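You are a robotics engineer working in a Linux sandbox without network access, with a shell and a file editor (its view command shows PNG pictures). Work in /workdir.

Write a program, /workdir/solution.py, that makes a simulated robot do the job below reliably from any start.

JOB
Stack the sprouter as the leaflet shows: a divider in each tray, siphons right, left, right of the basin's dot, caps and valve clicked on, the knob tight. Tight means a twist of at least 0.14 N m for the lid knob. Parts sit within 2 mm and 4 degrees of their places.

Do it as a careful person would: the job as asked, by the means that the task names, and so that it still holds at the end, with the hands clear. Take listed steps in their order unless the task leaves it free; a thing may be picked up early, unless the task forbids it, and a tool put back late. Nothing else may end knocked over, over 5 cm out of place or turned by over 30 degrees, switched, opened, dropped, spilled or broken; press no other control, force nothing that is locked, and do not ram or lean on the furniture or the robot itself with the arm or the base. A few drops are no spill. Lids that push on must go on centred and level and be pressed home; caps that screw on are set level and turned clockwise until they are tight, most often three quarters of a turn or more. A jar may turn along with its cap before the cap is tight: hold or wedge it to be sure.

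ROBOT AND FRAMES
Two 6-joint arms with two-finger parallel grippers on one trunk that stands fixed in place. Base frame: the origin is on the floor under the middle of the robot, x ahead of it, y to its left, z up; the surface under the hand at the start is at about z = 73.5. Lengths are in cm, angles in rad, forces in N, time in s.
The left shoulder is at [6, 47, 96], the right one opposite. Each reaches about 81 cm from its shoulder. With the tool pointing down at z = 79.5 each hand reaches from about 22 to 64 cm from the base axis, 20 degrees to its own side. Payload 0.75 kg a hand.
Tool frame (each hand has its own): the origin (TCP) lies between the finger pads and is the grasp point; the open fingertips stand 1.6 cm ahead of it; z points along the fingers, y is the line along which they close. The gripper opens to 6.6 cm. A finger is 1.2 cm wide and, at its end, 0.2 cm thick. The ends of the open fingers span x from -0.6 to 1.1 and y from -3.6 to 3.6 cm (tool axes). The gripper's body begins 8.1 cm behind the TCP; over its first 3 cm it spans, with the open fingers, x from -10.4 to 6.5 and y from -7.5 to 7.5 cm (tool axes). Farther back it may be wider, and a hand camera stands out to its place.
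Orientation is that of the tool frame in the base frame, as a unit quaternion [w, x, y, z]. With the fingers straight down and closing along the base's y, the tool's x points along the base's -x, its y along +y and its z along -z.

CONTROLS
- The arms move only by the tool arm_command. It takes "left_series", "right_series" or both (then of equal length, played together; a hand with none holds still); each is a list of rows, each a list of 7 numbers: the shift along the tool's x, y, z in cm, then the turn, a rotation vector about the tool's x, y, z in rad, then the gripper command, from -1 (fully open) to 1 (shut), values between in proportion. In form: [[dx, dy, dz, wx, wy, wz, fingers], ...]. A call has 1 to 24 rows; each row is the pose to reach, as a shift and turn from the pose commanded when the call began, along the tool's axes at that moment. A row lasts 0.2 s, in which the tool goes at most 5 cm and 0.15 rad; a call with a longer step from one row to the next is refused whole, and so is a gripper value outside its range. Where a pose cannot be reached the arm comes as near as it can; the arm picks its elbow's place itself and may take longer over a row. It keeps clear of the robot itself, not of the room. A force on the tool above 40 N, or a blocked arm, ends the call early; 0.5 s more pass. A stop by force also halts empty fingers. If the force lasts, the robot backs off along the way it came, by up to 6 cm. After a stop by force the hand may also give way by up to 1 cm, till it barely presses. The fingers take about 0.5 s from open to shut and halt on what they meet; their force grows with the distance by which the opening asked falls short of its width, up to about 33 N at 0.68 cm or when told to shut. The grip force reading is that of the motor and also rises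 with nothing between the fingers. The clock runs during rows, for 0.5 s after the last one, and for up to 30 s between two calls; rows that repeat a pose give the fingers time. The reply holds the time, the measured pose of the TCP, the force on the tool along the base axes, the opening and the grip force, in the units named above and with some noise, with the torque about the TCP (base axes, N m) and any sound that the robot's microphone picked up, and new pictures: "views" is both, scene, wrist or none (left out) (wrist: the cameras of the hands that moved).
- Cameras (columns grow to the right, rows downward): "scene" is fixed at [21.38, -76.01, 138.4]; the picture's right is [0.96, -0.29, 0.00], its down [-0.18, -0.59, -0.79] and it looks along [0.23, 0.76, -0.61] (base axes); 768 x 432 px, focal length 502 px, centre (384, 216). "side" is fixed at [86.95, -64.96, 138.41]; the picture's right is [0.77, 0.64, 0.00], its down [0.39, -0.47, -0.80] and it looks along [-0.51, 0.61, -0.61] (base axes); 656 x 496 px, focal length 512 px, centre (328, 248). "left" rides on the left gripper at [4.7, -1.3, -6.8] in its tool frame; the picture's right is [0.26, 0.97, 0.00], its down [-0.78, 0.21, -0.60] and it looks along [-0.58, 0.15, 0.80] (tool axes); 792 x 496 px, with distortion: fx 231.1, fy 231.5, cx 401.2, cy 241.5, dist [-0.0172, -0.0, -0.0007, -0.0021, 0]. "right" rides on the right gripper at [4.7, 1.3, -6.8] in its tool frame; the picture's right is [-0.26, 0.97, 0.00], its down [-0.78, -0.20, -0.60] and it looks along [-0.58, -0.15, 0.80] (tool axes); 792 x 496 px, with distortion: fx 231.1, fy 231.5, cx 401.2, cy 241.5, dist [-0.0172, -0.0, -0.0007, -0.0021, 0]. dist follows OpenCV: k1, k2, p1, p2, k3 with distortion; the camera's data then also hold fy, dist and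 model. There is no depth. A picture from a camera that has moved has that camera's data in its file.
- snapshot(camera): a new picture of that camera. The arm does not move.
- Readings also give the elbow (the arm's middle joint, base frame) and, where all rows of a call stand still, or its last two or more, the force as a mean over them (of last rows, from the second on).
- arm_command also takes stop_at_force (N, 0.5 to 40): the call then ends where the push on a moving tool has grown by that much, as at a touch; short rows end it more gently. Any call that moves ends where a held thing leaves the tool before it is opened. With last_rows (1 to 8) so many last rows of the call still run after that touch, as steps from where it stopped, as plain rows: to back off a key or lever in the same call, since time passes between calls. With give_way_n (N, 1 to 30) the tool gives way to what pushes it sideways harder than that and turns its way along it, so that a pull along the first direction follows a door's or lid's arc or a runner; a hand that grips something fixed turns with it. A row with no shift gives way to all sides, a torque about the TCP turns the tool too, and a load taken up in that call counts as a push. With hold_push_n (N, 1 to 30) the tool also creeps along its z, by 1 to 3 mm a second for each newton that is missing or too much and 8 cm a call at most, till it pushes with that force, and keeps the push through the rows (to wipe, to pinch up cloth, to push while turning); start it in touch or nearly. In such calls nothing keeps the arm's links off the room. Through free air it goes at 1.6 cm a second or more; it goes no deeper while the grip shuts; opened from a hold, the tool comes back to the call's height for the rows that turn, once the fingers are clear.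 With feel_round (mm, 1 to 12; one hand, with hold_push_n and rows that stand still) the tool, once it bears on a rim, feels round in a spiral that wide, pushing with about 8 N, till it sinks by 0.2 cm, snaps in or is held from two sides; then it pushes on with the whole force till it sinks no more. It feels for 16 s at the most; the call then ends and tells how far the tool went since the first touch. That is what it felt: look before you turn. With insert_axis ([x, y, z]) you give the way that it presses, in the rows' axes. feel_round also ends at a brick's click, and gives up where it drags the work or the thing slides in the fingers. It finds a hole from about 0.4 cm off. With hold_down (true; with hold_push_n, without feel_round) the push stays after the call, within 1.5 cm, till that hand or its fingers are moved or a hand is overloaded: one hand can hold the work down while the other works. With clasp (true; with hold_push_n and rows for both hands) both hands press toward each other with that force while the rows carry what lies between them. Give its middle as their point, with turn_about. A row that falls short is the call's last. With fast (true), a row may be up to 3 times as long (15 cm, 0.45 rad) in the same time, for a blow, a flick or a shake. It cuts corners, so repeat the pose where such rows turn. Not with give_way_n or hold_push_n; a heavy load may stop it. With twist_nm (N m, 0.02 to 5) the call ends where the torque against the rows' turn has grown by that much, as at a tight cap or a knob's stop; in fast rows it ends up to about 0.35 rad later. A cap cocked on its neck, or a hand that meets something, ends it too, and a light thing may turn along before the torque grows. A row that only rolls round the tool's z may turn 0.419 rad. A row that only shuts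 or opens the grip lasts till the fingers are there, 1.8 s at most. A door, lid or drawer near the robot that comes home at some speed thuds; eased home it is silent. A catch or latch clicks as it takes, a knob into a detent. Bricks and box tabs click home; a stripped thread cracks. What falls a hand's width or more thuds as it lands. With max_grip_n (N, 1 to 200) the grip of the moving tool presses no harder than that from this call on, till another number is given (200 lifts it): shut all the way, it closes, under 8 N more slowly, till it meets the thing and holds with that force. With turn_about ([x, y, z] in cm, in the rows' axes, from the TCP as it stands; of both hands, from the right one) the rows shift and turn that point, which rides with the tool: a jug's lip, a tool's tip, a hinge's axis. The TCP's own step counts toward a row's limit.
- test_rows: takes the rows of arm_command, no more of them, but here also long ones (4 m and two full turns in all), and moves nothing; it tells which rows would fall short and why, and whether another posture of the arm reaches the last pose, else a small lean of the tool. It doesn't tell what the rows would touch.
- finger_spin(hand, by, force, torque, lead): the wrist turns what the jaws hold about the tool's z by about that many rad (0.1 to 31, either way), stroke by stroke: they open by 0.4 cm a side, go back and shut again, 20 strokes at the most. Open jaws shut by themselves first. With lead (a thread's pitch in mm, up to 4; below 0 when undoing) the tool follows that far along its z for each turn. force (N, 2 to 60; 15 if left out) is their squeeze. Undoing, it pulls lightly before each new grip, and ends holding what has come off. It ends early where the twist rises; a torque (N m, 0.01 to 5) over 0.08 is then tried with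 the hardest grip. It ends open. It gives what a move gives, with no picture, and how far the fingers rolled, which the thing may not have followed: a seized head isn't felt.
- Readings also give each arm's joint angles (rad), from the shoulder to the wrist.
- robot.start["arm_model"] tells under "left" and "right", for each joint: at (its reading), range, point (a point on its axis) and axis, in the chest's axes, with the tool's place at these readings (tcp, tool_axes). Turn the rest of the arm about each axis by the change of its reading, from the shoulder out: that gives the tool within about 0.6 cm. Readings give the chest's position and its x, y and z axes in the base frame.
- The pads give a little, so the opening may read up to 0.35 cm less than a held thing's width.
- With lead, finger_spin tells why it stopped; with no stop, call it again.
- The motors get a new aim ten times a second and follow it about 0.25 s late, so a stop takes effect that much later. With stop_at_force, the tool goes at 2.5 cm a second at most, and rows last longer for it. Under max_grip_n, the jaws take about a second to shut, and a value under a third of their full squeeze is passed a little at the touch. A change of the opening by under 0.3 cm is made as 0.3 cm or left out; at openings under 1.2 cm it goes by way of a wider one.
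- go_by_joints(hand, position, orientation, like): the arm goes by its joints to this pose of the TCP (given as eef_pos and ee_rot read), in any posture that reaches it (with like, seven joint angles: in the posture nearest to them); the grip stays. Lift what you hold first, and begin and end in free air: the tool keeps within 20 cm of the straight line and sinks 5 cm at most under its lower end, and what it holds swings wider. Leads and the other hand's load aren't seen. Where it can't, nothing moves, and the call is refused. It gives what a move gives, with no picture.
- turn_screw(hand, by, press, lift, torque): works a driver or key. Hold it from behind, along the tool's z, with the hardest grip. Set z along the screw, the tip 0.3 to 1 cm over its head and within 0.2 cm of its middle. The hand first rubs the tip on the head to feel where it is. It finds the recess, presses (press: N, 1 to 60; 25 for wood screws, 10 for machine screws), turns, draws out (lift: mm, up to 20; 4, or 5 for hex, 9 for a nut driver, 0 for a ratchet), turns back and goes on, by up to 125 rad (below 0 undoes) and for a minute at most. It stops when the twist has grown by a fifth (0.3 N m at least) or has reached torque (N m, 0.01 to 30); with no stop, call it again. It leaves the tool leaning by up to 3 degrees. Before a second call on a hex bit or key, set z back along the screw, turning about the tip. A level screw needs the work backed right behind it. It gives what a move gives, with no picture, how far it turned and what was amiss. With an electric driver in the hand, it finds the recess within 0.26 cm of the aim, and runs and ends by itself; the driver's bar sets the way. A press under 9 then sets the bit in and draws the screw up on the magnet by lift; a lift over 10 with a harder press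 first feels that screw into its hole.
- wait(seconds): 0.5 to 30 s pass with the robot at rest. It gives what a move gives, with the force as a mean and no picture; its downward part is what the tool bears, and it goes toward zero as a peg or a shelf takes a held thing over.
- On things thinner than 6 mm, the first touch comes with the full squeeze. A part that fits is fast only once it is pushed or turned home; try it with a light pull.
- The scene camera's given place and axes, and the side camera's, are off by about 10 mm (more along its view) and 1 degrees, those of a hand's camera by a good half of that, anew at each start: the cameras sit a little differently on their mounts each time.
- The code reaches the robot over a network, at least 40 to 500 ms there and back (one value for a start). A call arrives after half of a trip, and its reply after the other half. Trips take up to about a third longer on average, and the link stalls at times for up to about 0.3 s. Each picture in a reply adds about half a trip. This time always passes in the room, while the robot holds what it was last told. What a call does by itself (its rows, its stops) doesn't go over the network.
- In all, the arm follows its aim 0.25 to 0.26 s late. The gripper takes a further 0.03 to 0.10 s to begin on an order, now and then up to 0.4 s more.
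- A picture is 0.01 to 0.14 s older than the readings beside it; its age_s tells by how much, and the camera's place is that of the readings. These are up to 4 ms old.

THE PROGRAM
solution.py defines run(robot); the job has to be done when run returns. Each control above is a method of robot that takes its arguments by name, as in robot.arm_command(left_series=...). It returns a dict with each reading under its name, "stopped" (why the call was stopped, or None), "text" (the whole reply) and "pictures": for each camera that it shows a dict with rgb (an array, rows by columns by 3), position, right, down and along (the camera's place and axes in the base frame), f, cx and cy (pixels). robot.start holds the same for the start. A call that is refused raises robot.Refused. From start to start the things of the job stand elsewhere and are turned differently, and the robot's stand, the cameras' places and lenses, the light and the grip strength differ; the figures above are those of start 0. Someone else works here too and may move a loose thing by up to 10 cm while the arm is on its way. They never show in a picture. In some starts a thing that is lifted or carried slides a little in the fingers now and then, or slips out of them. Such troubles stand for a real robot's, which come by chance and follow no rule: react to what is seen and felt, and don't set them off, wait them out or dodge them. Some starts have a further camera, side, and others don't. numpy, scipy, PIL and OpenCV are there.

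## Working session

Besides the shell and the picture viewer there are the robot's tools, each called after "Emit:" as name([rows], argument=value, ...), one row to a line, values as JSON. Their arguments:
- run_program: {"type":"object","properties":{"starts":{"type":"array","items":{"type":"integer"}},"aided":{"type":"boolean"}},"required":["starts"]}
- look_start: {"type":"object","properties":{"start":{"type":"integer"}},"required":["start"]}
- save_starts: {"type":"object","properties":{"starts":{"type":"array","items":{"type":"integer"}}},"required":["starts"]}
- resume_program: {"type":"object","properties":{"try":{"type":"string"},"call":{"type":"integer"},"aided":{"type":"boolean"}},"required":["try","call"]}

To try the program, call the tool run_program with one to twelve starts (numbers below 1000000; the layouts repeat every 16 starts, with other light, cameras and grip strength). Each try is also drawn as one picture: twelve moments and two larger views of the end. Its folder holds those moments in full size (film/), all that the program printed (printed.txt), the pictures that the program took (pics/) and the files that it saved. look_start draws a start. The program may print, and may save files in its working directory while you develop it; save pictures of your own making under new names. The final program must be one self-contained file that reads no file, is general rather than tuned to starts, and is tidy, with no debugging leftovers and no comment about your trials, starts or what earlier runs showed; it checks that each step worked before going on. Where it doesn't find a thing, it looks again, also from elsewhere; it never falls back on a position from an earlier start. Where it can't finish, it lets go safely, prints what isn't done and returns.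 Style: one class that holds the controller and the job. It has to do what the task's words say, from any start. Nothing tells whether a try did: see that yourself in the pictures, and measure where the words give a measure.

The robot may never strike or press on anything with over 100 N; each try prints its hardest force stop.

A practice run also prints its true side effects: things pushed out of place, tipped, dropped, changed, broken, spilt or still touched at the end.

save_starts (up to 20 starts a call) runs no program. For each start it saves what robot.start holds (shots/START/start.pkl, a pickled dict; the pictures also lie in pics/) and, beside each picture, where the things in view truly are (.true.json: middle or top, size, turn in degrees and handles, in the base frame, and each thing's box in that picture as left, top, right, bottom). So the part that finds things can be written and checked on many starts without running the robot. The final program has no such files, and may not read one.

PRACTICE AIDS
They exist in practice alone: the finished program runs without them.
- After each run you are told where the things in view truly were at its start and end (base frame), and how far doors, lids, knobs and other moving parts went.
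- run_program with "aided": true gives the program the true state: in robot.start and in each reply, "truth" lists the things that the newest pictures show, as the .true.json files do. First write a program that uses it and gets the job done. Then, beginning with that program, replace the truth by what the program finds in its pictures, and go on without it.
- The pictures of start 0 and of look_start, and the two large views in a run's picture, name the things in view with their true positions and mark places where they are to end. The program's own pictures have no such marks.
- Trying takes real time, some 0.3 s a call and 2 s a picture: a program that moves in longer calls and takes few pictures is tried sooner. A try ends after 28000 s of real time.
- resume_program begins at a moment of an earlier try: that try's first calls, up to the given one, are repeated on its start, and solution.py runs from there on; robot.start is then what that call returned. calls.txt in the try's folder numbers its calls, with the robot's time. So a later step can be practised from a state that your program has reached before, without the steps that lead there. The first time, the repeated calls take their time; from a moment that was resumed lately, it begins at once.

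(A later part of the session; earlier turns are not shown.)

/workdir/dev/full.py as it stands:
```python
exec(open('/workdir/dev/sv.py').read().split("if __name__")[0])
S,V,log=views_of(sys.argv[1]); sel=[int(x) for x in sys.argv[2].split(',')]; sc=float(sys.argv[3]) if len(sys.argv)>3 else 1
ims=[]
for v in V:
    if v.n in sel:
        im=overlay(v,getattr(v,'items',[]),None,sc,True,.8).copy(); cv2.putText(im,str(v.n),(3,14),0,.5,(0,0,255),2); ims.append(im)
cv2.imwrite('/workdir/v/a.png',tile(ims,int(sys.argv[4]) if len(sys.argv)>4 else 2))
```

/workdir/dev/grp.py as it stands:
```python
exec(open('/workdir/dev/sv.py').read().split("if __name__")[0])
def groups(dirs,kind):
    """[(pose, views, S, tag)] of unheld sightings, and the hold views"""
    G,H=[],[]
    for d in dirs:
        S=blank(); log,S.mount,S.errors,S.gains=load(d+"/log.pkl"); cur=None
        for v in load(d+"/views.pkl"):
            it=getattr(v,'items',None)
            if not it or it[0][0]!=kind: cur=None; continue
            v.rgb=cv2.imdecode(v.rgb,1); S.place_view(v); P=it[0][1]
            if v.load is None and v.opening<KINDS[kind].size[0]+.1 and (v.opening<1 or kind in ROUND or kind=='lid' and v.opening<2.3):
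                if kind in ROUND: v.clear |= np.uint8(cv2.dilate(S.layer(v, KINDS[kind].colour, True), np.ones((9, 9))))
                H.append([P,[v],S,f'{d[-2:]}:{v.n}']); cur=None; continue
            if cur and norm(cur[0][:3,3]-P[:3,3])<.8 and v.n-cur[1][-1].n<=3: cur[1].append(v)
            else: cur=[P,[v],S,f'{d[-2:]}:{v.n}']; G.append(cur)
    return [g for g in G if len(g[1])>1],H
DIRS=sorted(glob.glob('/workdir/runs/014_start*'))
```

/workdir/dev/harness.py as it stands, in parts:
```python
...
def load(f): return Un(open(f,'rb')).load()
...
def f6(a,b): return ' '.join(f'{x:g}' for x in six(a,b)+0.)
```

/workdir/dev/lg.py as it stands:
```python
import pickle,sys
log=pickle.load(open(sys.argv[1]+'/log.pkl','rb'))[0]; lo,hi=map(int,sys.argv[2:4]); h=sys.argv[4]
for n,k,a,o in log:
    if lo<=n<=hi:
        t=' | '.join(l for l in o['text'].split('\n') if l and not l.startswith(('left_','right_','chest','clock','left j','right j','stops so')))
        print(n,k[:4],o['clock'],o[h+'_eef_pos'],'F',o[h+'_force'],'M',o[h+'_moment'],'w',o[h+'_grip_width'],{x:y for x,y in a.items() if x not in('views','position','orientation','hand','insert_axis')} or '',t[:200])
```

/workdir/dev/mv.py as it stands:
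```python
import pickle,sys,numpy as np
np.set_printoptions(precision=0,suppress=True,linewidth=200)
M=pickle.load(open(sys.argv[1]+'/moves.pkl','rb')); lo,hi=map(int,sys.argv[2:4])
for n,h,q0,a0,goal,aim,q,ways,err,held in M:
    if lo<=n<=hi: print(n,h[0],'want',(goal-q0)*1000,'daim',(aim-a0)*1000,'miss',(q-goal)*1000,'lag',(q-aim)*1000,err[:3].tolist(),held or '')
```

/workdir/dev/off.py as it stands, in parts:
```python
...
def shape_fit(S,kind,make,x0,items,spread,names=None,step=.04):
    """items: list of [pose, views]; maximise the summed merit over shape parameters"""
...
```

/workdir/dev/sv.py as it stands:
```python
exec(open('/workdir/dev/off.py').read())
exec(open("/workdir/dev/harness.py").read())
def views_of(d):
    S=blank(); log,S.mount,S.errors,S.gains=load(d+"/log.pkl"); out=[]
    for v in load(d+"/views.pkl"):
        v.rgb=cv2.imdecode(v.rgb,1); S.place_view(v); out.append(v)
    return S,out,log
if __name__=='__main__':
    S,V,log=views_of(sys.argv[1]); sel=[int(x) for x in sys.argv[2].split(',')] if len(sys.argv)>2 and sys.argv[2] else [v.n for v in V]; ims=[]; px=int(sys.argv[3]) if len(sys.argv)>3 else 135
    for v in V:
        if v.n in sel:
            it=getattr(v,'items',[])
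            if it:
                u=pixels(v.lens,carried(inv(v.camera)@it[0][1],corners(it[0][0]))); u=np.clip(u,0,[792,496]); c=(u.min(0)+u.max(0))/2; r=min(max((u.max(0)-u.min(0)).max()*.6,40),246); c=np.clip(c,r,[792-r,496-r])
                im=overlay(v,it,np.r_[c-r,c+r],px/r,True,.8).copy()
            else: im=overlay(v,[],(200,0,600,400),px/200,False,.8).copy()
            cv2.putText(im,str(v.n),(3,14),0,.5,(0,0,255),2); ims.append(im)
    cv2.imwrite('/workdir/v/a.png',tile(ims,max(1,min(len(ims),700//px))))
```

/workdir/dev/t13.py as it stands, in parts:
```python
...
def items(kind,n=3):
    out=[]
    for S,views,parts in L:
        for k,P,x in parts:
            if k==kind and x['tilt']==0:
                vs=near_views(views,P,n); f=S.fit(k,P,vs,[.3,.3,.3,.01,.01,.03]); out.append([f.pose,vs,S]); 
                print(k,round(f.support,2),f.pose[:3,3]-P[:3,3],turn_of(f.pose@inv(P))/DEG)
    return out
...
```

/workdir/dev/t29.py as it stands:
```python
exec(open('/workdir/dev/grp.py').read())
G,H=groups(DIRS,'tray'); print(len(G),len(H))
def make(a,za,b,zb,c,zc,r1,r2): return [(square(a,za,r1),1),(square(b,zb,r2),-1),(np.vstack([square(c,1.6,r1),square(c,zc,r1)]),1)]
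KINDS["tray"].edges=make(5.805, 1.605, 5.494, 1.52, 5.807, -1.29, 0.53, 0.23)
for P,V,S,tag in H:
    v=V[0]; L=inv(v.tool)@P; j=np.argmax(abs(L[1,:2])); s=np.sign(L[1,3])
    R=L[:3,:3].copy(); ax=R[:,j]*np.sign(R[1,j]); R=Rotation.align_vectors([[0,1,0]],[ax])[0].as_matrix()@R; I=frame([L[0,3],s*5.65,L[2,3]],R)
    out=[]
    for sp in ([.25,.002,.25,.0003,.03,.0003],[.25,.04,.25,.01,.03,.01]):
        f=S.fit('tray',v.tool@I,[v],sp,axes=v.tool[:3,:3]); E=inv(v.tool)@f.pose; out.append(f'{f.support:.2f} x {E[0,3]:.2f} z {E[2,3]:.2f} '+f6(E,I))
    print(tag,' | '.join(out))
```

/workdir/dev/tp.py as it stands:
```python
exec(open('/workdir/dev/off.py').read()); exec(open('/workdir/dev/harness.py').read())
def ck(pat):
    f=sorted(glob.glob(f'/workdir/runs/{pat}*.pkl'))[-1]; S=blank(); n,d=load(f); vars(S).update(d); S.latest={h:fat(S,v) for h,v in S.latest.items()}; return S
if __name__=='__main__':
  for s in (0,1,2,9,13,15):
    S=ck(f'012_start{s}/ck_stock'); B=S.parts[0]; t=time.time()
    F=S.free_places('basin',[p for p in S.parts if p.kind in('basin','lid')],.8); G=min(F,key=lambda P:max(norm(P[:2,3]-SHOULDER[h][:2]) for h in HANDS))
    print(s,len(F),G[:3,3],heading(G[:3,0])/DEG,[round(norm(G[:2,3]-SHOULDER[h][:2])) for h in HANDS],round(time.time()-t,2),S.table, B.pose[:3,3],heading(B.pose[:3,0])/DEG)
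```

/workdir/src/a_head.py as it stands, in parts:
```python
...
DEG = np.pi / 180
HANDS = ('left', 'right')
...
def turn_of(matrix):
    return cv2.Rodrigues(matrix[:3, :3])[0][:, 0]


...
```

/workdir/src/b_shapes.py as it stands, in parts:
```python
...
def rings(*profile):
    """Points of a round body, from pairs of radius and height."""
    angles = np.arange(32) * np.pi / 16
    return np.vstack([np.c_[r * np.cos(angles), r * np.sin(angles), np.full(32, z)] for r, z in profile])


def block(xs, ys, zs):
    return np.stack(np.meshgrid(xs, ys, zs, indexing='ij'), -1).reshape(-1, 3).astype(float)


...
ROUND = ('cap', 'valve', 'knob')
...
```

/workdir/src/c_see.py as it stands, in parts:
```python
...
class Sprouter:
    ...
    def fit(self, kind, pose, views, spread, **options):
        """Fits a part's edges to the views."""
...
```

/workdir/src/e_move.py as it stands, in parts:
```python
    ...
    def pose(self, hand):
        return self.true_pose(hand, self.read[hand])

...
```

```bash
cd /workdir; export OMP_NUM_THREADS=1 OPENBLAS_NUM_THREADS=1; head -3 exp/x.py; sed -i '1,2d' exp/x.py; cat >> dev/harness.py <<'E'
def six(a,b):
    return np.r_[(a[:3,3]-b[:3,3])*10,turn_of(a[:3,:3]@b[:3,:3].T)/DEG].round(1)
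E
head -2 exp/x.py; python3 dev/t29.py
```

```text
def six(a,b):
    return np.r_[(a[:3,3]-b[:3,3])*10,turn_of(a[:3,:3]@b[:3,:3].T)/DEG].round(1)
MOVES=[]; DBG=open('dbg.txt','w')
MOVES=[]; DBG=open('dbg.txt','w')
class X(Sprouter):
24 11
13:105 0.78 x 0.44 z 1.31 -0.1 0 -5.4 0 0.2 0 | 0.84 x 0.44 z 1.29 -0.1 0 -5.6 0.2 0.2 0.1
13:107 0.73 x 0.44 z 1.35 -0.3 0 -7.1 0 0.1 0 | 0.80 x 0.44 z 1.32 -0.3 0 -7.5 0.4 0.1 0.1
15:138 0.76 x 0.56 z 1.33 -0.4 0 -4.8 0 0.8 0 | 0.80 x 0.56 z 1.31 -0.4 0 -5 0.2 0.7 -0.1
15:140 0.77 x 0.56 z 1.88 -0.4 0 -5.2 0 0.2 0 | 0.80 x 0.56 z 1.84 -0.5 -0.1 -5.6 0.4 0.2 -0.1
15:206 0.72 x 0.52 z 1.27 -0.2 0 -4.3 0 0.8 0 | 0.76 x 0.52 z 1.25 -0.3 0 -4.5 0.2 0.8 0
15:209 0.74 x 0.53 z 1.30 -0.4 0 -4.8 0 0.9 0 | 0.76 x 0.52 z 1.27 -0.4 0 -5.1 0.3 0.9 0
15:278 0.67 x 0.88 z 2.08 -0.9 0 -5.6 0 0.1 0 | 0.72 x 0.88 z 2.05 -1 0 -5.9 0.4 0.1 -0.1
15:280 0.73 x 0.88 z 2.08 -1.3 0 -7.1 0 0.1 0 | 0.77 x 0.87 z 2.05 -1.3 0 -7.4 0.4 0 -0.1
t2:76 0.72 x 0.41 z 1.23 -0.2 0 -3.4 0 0.3 0 | 0.79 x 0.41 z 1.21 -0.3 0.1 -3.6 0.2 0.3 -0.2
t2:78 0.70 x 0.42 z 1.27 0 0 -2.6 0 0.8 0 | 0.75 x 0.41 z 1.24 -0.1 0 -3 0.4 0.8 -0.1
t2:142 0.70 x 0.94 z 1.37 -1.7 0 -5.7 0 0.4 0 | 0.69 x 0.94 z 1.36 -1.7 0 -5.8 0.1 0.4 -0.1
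```

```bash
cd /workdir; export OMP_NUM_THREADS=1 OPENBLAS_NUM_THREADS=1; cat > dev/t30.py <<'E'
exec(open('/workdir/dev/grp.py').read())
def report(kind,G,H):
    for g in G:
        P,V,S,tag=g; f=S.fit(kind,P,V,[.1,.1,.1,.005,.005,.01],search=False); o=[]
        for v in V:
            s=S.fit(kind,f.pose,[v],[.1,.1,.1,.005,.005,.01],search=False); o.append(f'{s.support:.2f} '+' '.join(f6(s.pose,f.pose).split()[:3]))
        print(tag,f'{f.support:.2f} z {f.pose[2,3]:.2f}',' | '.join(o))
kind=sys.argv[1]; G,H=groups(DIRS,kind); print(kind,len(G),len(H))
sq=square; vs=np.vstack
if kind=='basin': make=lambda a,za,b,zb,c,zc,r1,r2:[(sq(a,za,r1),1),(sq(b,zb,r2),-1),(vs([sq(a,1.7,r1),sq(a-.2,2,r1-.2),sq(c,zc,r1)]),1)]; x0=[6.3,1.75,5.49,1.8,6.3,-1.8,.9,.2]
if kind=='tank': make=lambda a,za,b,zb,c,zc,r1,r2:[(sq(a,za,r1),1),(sq(b,zb,r2),-1),(vs([sq(c,2.1,r1),sq(c,zc,r1)]),1)]; x0=[5.8,2.1,5.5,2.05,5.8,-1.8,.55,.25]
if kind=='lid': make=lambda a,b,zb,r:[(vs([sq(a,-.85,r),sq(b,zb,r)]),1)]; x0=[5.75,5.8,-1.15,.6]
if kind=='divider': make=lambda t,l,a,b:[(block([-t,t],[-l,l],[b,a]),1)]; x0=[.15,5.4,1.1,-1.1]
if kind=='cap': make=lambda r,zb,zs,rt,r2,z2:[(rings((r,zb),(r,zs),(rt,1.)),1),(rings((r2,z2)),1)]; x0=[.8,-1,.8,.62,.79,.8]
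if kind=='valve': make=lambda r,zb,rh,zs,rt,r2,z2:[(rings((r,zb),(rh,zs),(rt,1.4)),1),(rings((r2,z2)),1)]; x0=[.97,-1.4,1,1.2,.8,1,1.2]
if kind=='knob': make=lambda r,zb,zs,rt,r2,z2:[(rings((r,zb),(r,zs),(rt,1.4)),1),(rings((r2,z2)),1)]; x0=[1.57,0,1.15,1.3,1.57,1.15]
if kind in ROUND: G=[g for g in G if g[0][2,2]>.9]
G=sorted(G,key=lambda g:-len(g[1]))[:7]
report(kind,G,H); x=shape_fit(None,kind,make,x0,G+H[:4],[.1,.1,.1,.005,.005,.01]); report(kind,G,H)
E
(python3 dev/t30.py basin; python3 dev/t30.py tank;  python3 dev/t30.py lid) > /tmp/a.txt 2>&1 & (python3 dev/t30.py divider; python3 dev/t30.py cap; python3 dev/t30.py valve; python3 dev/t30.py knob) > /tmp/b.txt 2>&1; wait; cat /tmp/a.txt /tmp/b.txt
```

```text
basin 10 0
13:38 0.52 z 75.64 0.51 -0.4 -0.1 0.4 | 0.60 0 0.1 -0.1 | 0.58 0.2 0 -0.2
15:42 0.56 z 75.74 0.68 -0.1 0.2 0.6 | 0.63 0.1 0.1 -0.1 | 0.56 0.2 0 -0.4
t2:41 0.49 z 75.40 0.65 -0.1 -0.1 0.2 | 0.59 -0.3 0.2 0.2 | 0.52 0.2 -0.2 -0.2
t0:53 0.53 z 75.68 0.56 0 0.2 0.8 | 0.63 -0.2 -0.1 -0.5
13:47 0.55 z 75.60 0.53 0.3 0 0.4 | 0.63 0 0 0
13:106 0.62 z 75.63 0.61 0 0.5 0.7 | 0.76 -0.1 -0.2 0
15:51 0.54 z 75.72 0.56 0.1 -0.1 0.6 | 0.61 0.1 0.1 -0.3
[ 6.3   1.75  5.49  1.8   6.3  -1.8   0.9   0.2 ] -0.4523821923463313
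[6.376, 1.714, 5.487, 1.873, 6.347, -1.884, 0.919, 0.197] -0.5384890218853158
[6.381, 1.755, 5.491, 1.912, 6.338, -1.917, 0.93, 0.221] -0.5464968746050763
13:38 0.52 z 75.60 0.60 -0.5 0 0 | 0.55 0.1 0 -0.1 | 0.52 0.2 0 -0.1
15:42 0.53 z 75.72 0.68 -0.2 0 0.2 | 0.52 0.1 0.1 -0.1 | 0.44 0.1 0 -0.3
t2:41 0.46 z 75.37 0.54 0.2 0.3 -0.2 | 0.58 -0.2 0.2 -0.1 | 0.44 0.1 -0.2 -0.3
t0:53 0.53 z 75.65 0.60 0 0 0.2 | 0.50 -0.1 0 -0.3
13:47 0.55 z 75.56 0.60 0.1 0.1 0.1 | 0.53 0 0 -0.1
13:106 0.66 z 75.58 0.64 0 0 0.1 | 0.76 -0.2 0 -0.6
15:51 0.55 z 75.69 0.61 0 -0.1 0.2 | 0.51 0.1 0 -0.1
tank 4 2
15:338 0.49 z 76.65 0.52 0.3 -1.5 -0.7 | 0.58 0.2 0 -0.1 | 0.46 -0.2 0.1 -0.1
15:359 0.51 z 88.72 0.64 -0.2 0.1 -0.6 | 0.60 0 -0.1 0.1
15:372 0.59 z 88.79 0.66 0.2 -0.1 -0.6 | 0.54 0.1 -0.1 0.2
15:395 0.54 z 88.94 0.68 -0.8 0.1 -0.3 | 0.71 0.7 0.6 -0.6
[ 5.8   2.1   5.5   2.05  5.8  -1.8   0.55  0.25] -0.5166724285022486
[5.807, 2.101, 5.497, 2.016, 5.808, -1.803, 0.512, 0.251] -0.635576179368293
[5.806, 2.102, 5.499, 2.017, 5.808, -1.776, 0.49, 0.269] -0.6767273442194188
15:338 0.70 z 76.85 0.72 -0.2 -0.2 -0.1 | 0.81 0.1 -0.1 -0.1 | 0.70 0 0 -0.1
15:359 0.60 z 88.94 0.75 -0.2 0.2 -0.8 | 0.72 0 -0.2 0
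15:372 0.72 z 88.98 0.76 0 0.1 -0.1 | 0.74 0.1 -0.1 0.1
15:395 0.60 z 89.12 0.81 -0.7 0 -0.7 | 0.79 -0.2 0.8 0
lid 4 3
t0:41 0.66 z 75.14 0.78 0.1 0.2 -0.7 | 0.75 -0.3 0.2 0.3 | 0.85 0.5 0 0
15:388 0.75 z 76.29 0.83 -0.4 -0.1 0.1 | 0.87 0.2 0.1 0.1 | 0.84 -0.1 -0.1 0.2
15:404 0.64 z 92.24 0.81 0.2 0.4 0.2 | 0.81 -0.2 -0.1 -0.2
15:414 0.74 z 92.17 0.89 -0.3 -0.1 0 | 0.86 0.3 0.1 -0.3
[ 5.75  5.8  -1.15  0.6 ] -0.7414725220687812
[5.791, 5.754, -1.152, 0.582] -0.7692137626194937
[5.789, 5.777, -1.133, 0.528] -0.7790294749315851
t0:41 0.73 z 75.17 0.76 0.1 0.1 -0.1 | 0.68 -1.3 0.1 -0.1 | 0.89 0 0 -0.1
15:388 0.76 z 76.32 0.82 -0.3 0 -0.1 | 0.84 0.2 0.1 0.1 | 0.89 0 -0.1 0.1
15:404 0.68 z 92.27 0.82 0.1 0.4 0.2 | 0.81 -0.2 0 -0.3
15:414 0.75 z 92.29 0.89 -0.5 0.3 -0.3 | 0.89 0.3 0 -0.5
divider 8 8
15:175 0.60 z 75.67 0.62 0.6 -0.9 -1.3 | 0.69 0 -0.1 -0.9 | 0.70 -0.2 0 -0.4
15:248 0.58 z 75.67 0.65 0.2 -0.8 -1.3 | 0.67 0.5 -0.1 -1 | 0.71 0 0 -0.6
15:313 0.51 z 75.82 0.72 0.6 -2.1 -2.1 | 0.67 1.1 -0.6 -1.9 | 0.64 1.3 -0.6 -2.1
t2:113 0.49 z 75.25 0.65 -0.1 -1.6 -1.6 | 0.55 0.1 0.1 0 | 0.59 -0.2 -0.1 -0.2
15:196 0.57 z 78.87 0.65 0.2 0.5 -0.9 | 0.59 0.2 0.4 -2.8
15:268 0.57 z 81.82 0.68 -0.6 0.8 -1.5 | 0.56 0.3 0 -0.6
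15:333 0.49 z 85.03 0.56 1.1 0.9 -1 | 0.63 1 -0.2 -0.9
[ 0.15  5.4   1.1  -1.1 ] -0.6734149124886807
[0.149, 5.398, 1.078, -1.051] -0.704300138361327
[0.149, 5.351, 1.092, -1.027] -0.7099892714109046
15:175 0.67 z 75.73 0.65 0.2 -0.2 -0.2 | 0.72 0.1 0 0.5 | 0.72 0 0.1 0.6
15:248 0.65 z 75.74 0.64 -0.4 -0.2 -0.5 | 0.70 0.4 0 0.4 | 0.72 0 0.1 0.4
15:313 0.62 z 75.84 0.78 0.1 -0.2 -0.1 | 0.66 0.5 -0.3 -1 | 0.66 0.2 -0.1 -1.2
t2:113 0.55 z 75.29 0.71 0.7 0.5 0.7 | 0.58 0 0.2 1.3 | 0.62 -0.3 0 0.7
15:196 0.67 z 78.85 0.72 -0.1 -0.1 0.2 | 0.63 0.1 0.2 -1.8
15:268 0.66 z 81.81 0.72 0.2 -0.3 0.7 | 0.62 0 0 -0.2
15:333 0.65 z 85.06 0.65 0.1 -0.2 0.3 | 0.67 -0.2 0 0.1
cap 15 15
13:120 0.52 z 75.53 0.65 0.7 0.4 -1.9 | 0.79 -0.3 -0.3 -1.1 | 0.67 0.1 -0.7 -1.4
15:155 0.58 z 75.57 0.73 0.8 0.3 -1.9 | 0.74 0 0 -0.8 | 0.69 -0.2 0.6 -0.9
15:226 0.58 z 75.58 0.76 0.9 0.2 -2.1 | 0.77 -0.1 0.4 -1.1 | 0.65 -0.1 0.2 -0.2
15:293 0.64 z 75.58 0.74 1 0.4 -2.2 | 0.80 -0.1 0.1 -0.8 | 0.73 -0.1 0.4 -0.7
t2:93 0.55 z 75.11 0.66 0 0.3 -1.5 | 0.69 -1.1 0.3 -1.7 | 0.62 -0.1 0.5 -0.6
13:141 0.66 z 78.60 0.75 -0.1 0.3 -0.9 | 0.63 -0.1 -0.7 -1.4
15:172 0.52 z 78.72 0.67 0.8 0.3 -1.8 | 0.65 -0.4 0.3 -1.6
[ 0.8  -1.    0.8   0.62  0.79  0.8 ] -0.59401923662832
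[0.79, -0.979, 0.823, 0.584, 0.793, 0.816] -0.6251325853882959
[0.789, -0.977, 0.831, 0.595, 0.794, 0.824] -0.629523029824464
13:120 0.63 z 75.60 0.75 -0.1 0.1 0.1 | 0.82 -0.1 -0.1 0.2 | 0.70 0.3 0.2 0.2
15:155 0.72 z 75.66 0.81 0 0 -0.1 | 0.80 0.2 -0.1 0.5 | 0.76 -0.1 0 0.3
15:226 0.70 z 75.67 0.80 0 -0.1 -0.1 | 0.80 0 0.1 0.1 | 0.65 0 -0.4 0.7
15:293 0.76 z 75.68 0.83 0.2 0.1 -0.4 | 0.82 0 0 0.1 | 0.74 0 -0.2 0.2
t2:93 0.68 z 75.21 0.79 0 0.1 -0.2 | 0.72 -0.1 0 -0.3 | 0.69 0.2 -0.2 0.5
13:141 0.75 z 78.70 0.80 0 0 0.2 | 0.71 0 -0.1 -0.2
15:172 0.75 z 78.83 0.79 0.2 0.1 -0.4 | 0.74 -0.2 0.1 -0.9
valve 7 6
15:364 0.57 z 75.89 0.68 0.9 0.3 -2.1 | 0.67 -0.2 0.2 -1.6 | 0.74 -0.2 0.3 -0.5
15:386 0.31 z 88.75 0.33 0.6 0 -1.1 | 0.55 -0.7 -0.3 -2.7
[ 0.97 -1.4   1.    1.2   0.8   1.    1.2 ] -0.45066123250892004
[0.987, -1.384, 0.978, 1.271, 0.76, 0.975, 1.246] -0.5113006229917343
[0.996, -1.363, 0.977, 1.262, 0.765, 0.977, 1.244] -0.5142313543115725
15:364 0.67 z 75.96 0.68 0.3 0.1 -0.7 | 0.69 0 0 0.1 | 0.67 0 -0.1 0.2
15:386 0.52 z 88.83 0.50 0 0.1 0 | 0.56 -0.4 -0.2 -1
knob 2 2
15:406 0.45 z 74.99 0.42 0.1 -0.2 -0.2 | 0.41 0.1 0.5 0.9 | 0.56 0 0.2 0.1
15:428 0.37 z 94.61 0.44 -0.3 -0.5 0.6 | 0.41 -0.1 0.3 1.4
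[1.57 0.   1.15 1.3  1.57 1.15] -0.3418872254147355
[1.563, 0.002, 1.14, 1.316, 1.579, 1.158] -0.34885800159383007
[1.563, 0.007, 1.136, 1.316, 1.579, 1.158] -0.3478835129577836
15:406 0.46 z 75.00 0.47 0.1 -0.2 -0.4 | 0.44 0 0.3 0.4 | 0.52 0.1 0.1 0.1
15:428 0.38 z 94.61 0.44 -0.5 -0.5 0.6 | 0.44 0.2 0.2 0.8
```

```bash
cd /workdir; export OMP_NUM_THREADS=1 OPENBLAS_NUM_THREADS=1
python3 - <<'E'
import json,glob
for s in range(16):
    T={}
    for f in glob.glob(f'/workdir/shots/{s}/pics/*.true.json'):
        for t in json.load(open(f))['things']: T[(t['name'],tuple(t['centre']))]=t
    print(s,'; '.join(f"{n.split()[-1]} {t['tilt']} z{c[2]}" for (n,c),t in T.items() if t.get('tilt',0)>1),'|',sorted({n for n,c in T if not any(k in n for k in ('sprouter','tray','tank','cap','valve','knob'))}))
E
tail -14 runs/014_start2/dbg.txt | cut -c1-150; python3 dev/full.py runs/014_start2 77,78,143,144,145 0.6 3
```

```text
0 tray 8 z76.2; cap 90 z75.3; valve 90 z74.5 | []
1 tank 7 z76.6; valve 90 z75.5 | []
2 tray 6 z76.1; lid 7 z75.8; valve 90 z74.5 | []
3 tank 7 z76.6; cap 90 z75.3; valve 90 z75.5 | []
4 tray 9 z76.1; valve 90 z75.5 | []
5 tray 7 z76.1; cap 90 z75.3; cap 90 z75.3 | []
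6 tank 11 z76.7; cap 90 z75.3; valve 90 z74.5 | []
7 tray 7 z76.1; tank 7 z76.7; lid 7 z76.0; cap 90 z75.3; valve 90 z75.5 | []
8 cap 90 z75.3; valve 90 z75.5 | []
9 tank 6 z76.6; lid 6 z75.9; cap 90 z75.3; cap 90 z75.3; cap 90 z75.3; valve 90 z74.5 | []
10 cap 90 z75.3; cap 90 z75.3; valve 90 z75.5 | []
11 valve 90 z75.5 | []
12 tank 8 z76.7; valve 90 z74.5 | []
13 tray 6 z76.1; lid 7 z75.9; cap 90 z75.3; valve 90 z75.5 | []
14 tray 9 z76.1; tank 9 z76.6; cap 90 z75.3; cap 90 z75.3; valve 90 z75.5 | []
15 tank 7 z76.6; cap 90 z75.3; cap 90 z75.3; valve 180 z74.9 | []
145 Traceback (most recent call last):
  File "solution.py", line 1387, in run
    try: job(S)
         ~~~^^^
  File "solution.py", line 1398, in job
    S.add(*step); save(S,step[0]+str(len(S.stack)))
    ~~~~~^^^^^^^
  File "solution.py", line 1292, in add
    self.locate(hand, base, plan.goal @ inv(part.in_hand))
    ~~~~~~~~~~~^^^^^^^^^^^^^^^^^^^^^^^^^^^^^^^^^^^^^^^^^^^
  File "solution.py", line 1100, in locate
    raise Mishap(f'the {part.kind} is not where it was')
<run_path>.Mishap: the tray is not where it was
```

View /workdir/v/a.png

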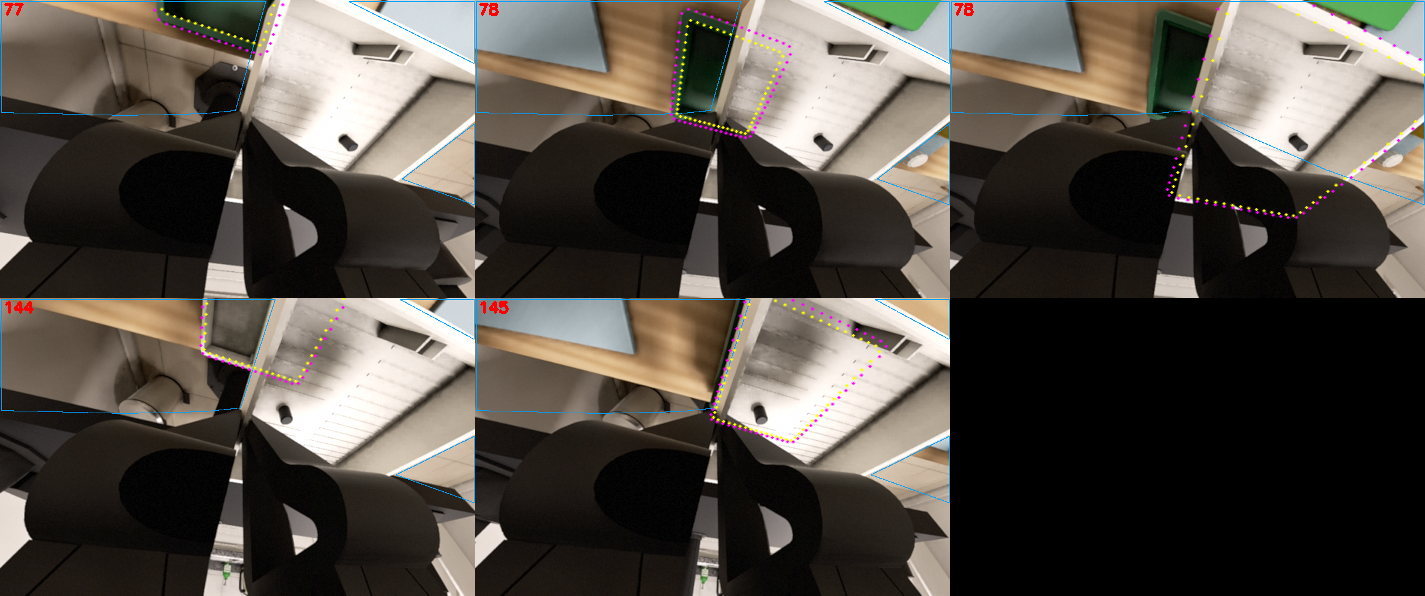

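```bash
cd /workdir; export OMP_NUM_THREADS=1 OPENBLAS_NUM_THREADS=1; cat > /tmp/q.py <<'E'
exec(open('/workdir/dev/tp.py').read().split("if __name__")[0])
np.set_printoptions(precision=1)
for s in (0,1,2,9,13,15):
    S=ck(f'012_start{s}/ck_stock')
    print(s,[ (S.errors[h][12:18]*1000) for h in HANDS],[ (S.errors[h][6:12]/DEG) for h in HANDS])
E
python3 /tmp/q.py; python3 dev/mv.py runs/014_start15 330 331; python3 dev/lg.py runs/014_start15 329 331 right; python3 dev/lg.py runs/014_start15 241 243 right
```

```text
0 [array([-0. ,  0.2,  0.5,  0.4, -2.8, -3.4]), array([-0. , -0. , -0.4, -3.7, -3.5,  0. ])] [array([-0.3, -0.2,  0.2,  3. ,  0.6,  3.9]), array([ 0.6,  0.7,  0.3, -0.4, -1.9,  6.4])]
1 [array([-0. ,  0.5,  0.5,  4.7,  7.3, -4.9]), array([-0. ,  0.5,  0.9, -5.7, -6.2, -9.4])] [array([-0.9, -0.1, -0.1,  2.4, -0.8,  2.4]), array([-1.4,  0.1, -0. ,  4.4,  0.8,  1.8])]
2 [array([-0. ,  0.7, -1.3,  3.7, -4.2,  3. ]), array([ 0. ,  0. , -1.5,  2.4,  0.6,  5.4])] [array([ 0.9, -0.6,  0.7, -2.8,  1.1,  1.1]), array([-0. ,  0.2,  0.3, -0.6,  1.3, -2.3])]
9 [array([-0. ,  1.1,  0.7, -2.7, -3.5, 12.3]), array([-0. ,  0.1,  0.2, -2. , -3.4, -3.5])] [array([ 1.2, -0.1,  0.1, -4.6,  1. ,  3.6]), array([ 0.2,  0.5,  0.3, -1.5,  1.7,  0.9])]
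13 [array([-0. ,  0.7,  1.3,  8.8,  0.7,  7.6]), array([  0. ,   0.4,  -0.8,   2.1,  -1.1, -12.5])] [array([ 1.6,  0.4, -0.1, -4.3,  0.4, -2.1]), array([-0.6, -0.3, -0.3,  2.5, -0.1,  1.5])]
15 [array([ -0. ,   0.2,   0.1,  -1.7,  -1.4, -11.3]), array([-0. ,  0.6, -1.4,  1. ,  4.7, -6.3])] [array([-0.6, -0.3, -0. ,  1.8, -0.2, -0.5]), array([ 0.9,  0.4,  0.2, -3.9,  0.5,  0.3])]
330 r want [ -0.  48.  37. -30. -66.  75.] daim [  0.  51.  42. -30. -67.  75.] miss [  5. -31. -22. -22.  17. -13.] lag [  3. -23. -21. -16.  19. -16.] [3.3, 6.6, 25.5] divider
329 arm_ 753.3 [32.12, 0.35, 89.25] F [-1.6, -2.5, 0.6] M [-0.14, -0.04, -0.07] w 0.17  
330 arm_ 755.3 [32.49, 0.88, 88.36] F [-2.2, -4.3, 21.0] M [-0.32, 0.23, -0.1] w 0.17  
331 arm_ 756.8 [31.98, 0.35, 85.74] F [1.1, 2.9, 0.7] M [-0.1, -0.01, -0.06] w 1.39  
241 arm_ 549.5 [33.92, 3.37, 85.44] F [1.3, 1.4, 2.5] M [-0.09, 0.08, -0.02] w 1.48  
242 arm_ 568.3 [33.91, 3.64, 83.2] F [-7.1, -14.5, 12.7] M [0.01, 0.03, 0.02] w 1.48 {'hold_push_n': 25, 'feel_round': 3} the right tool went since the first touch: [0.02, 0.11, -0.04]
243 arm_ 569.7 [33.86, 3.66, 82.73] F [-6.3, -12.2, 8.1] M [0.0, 0.06, 0.06] w 2.7  
```

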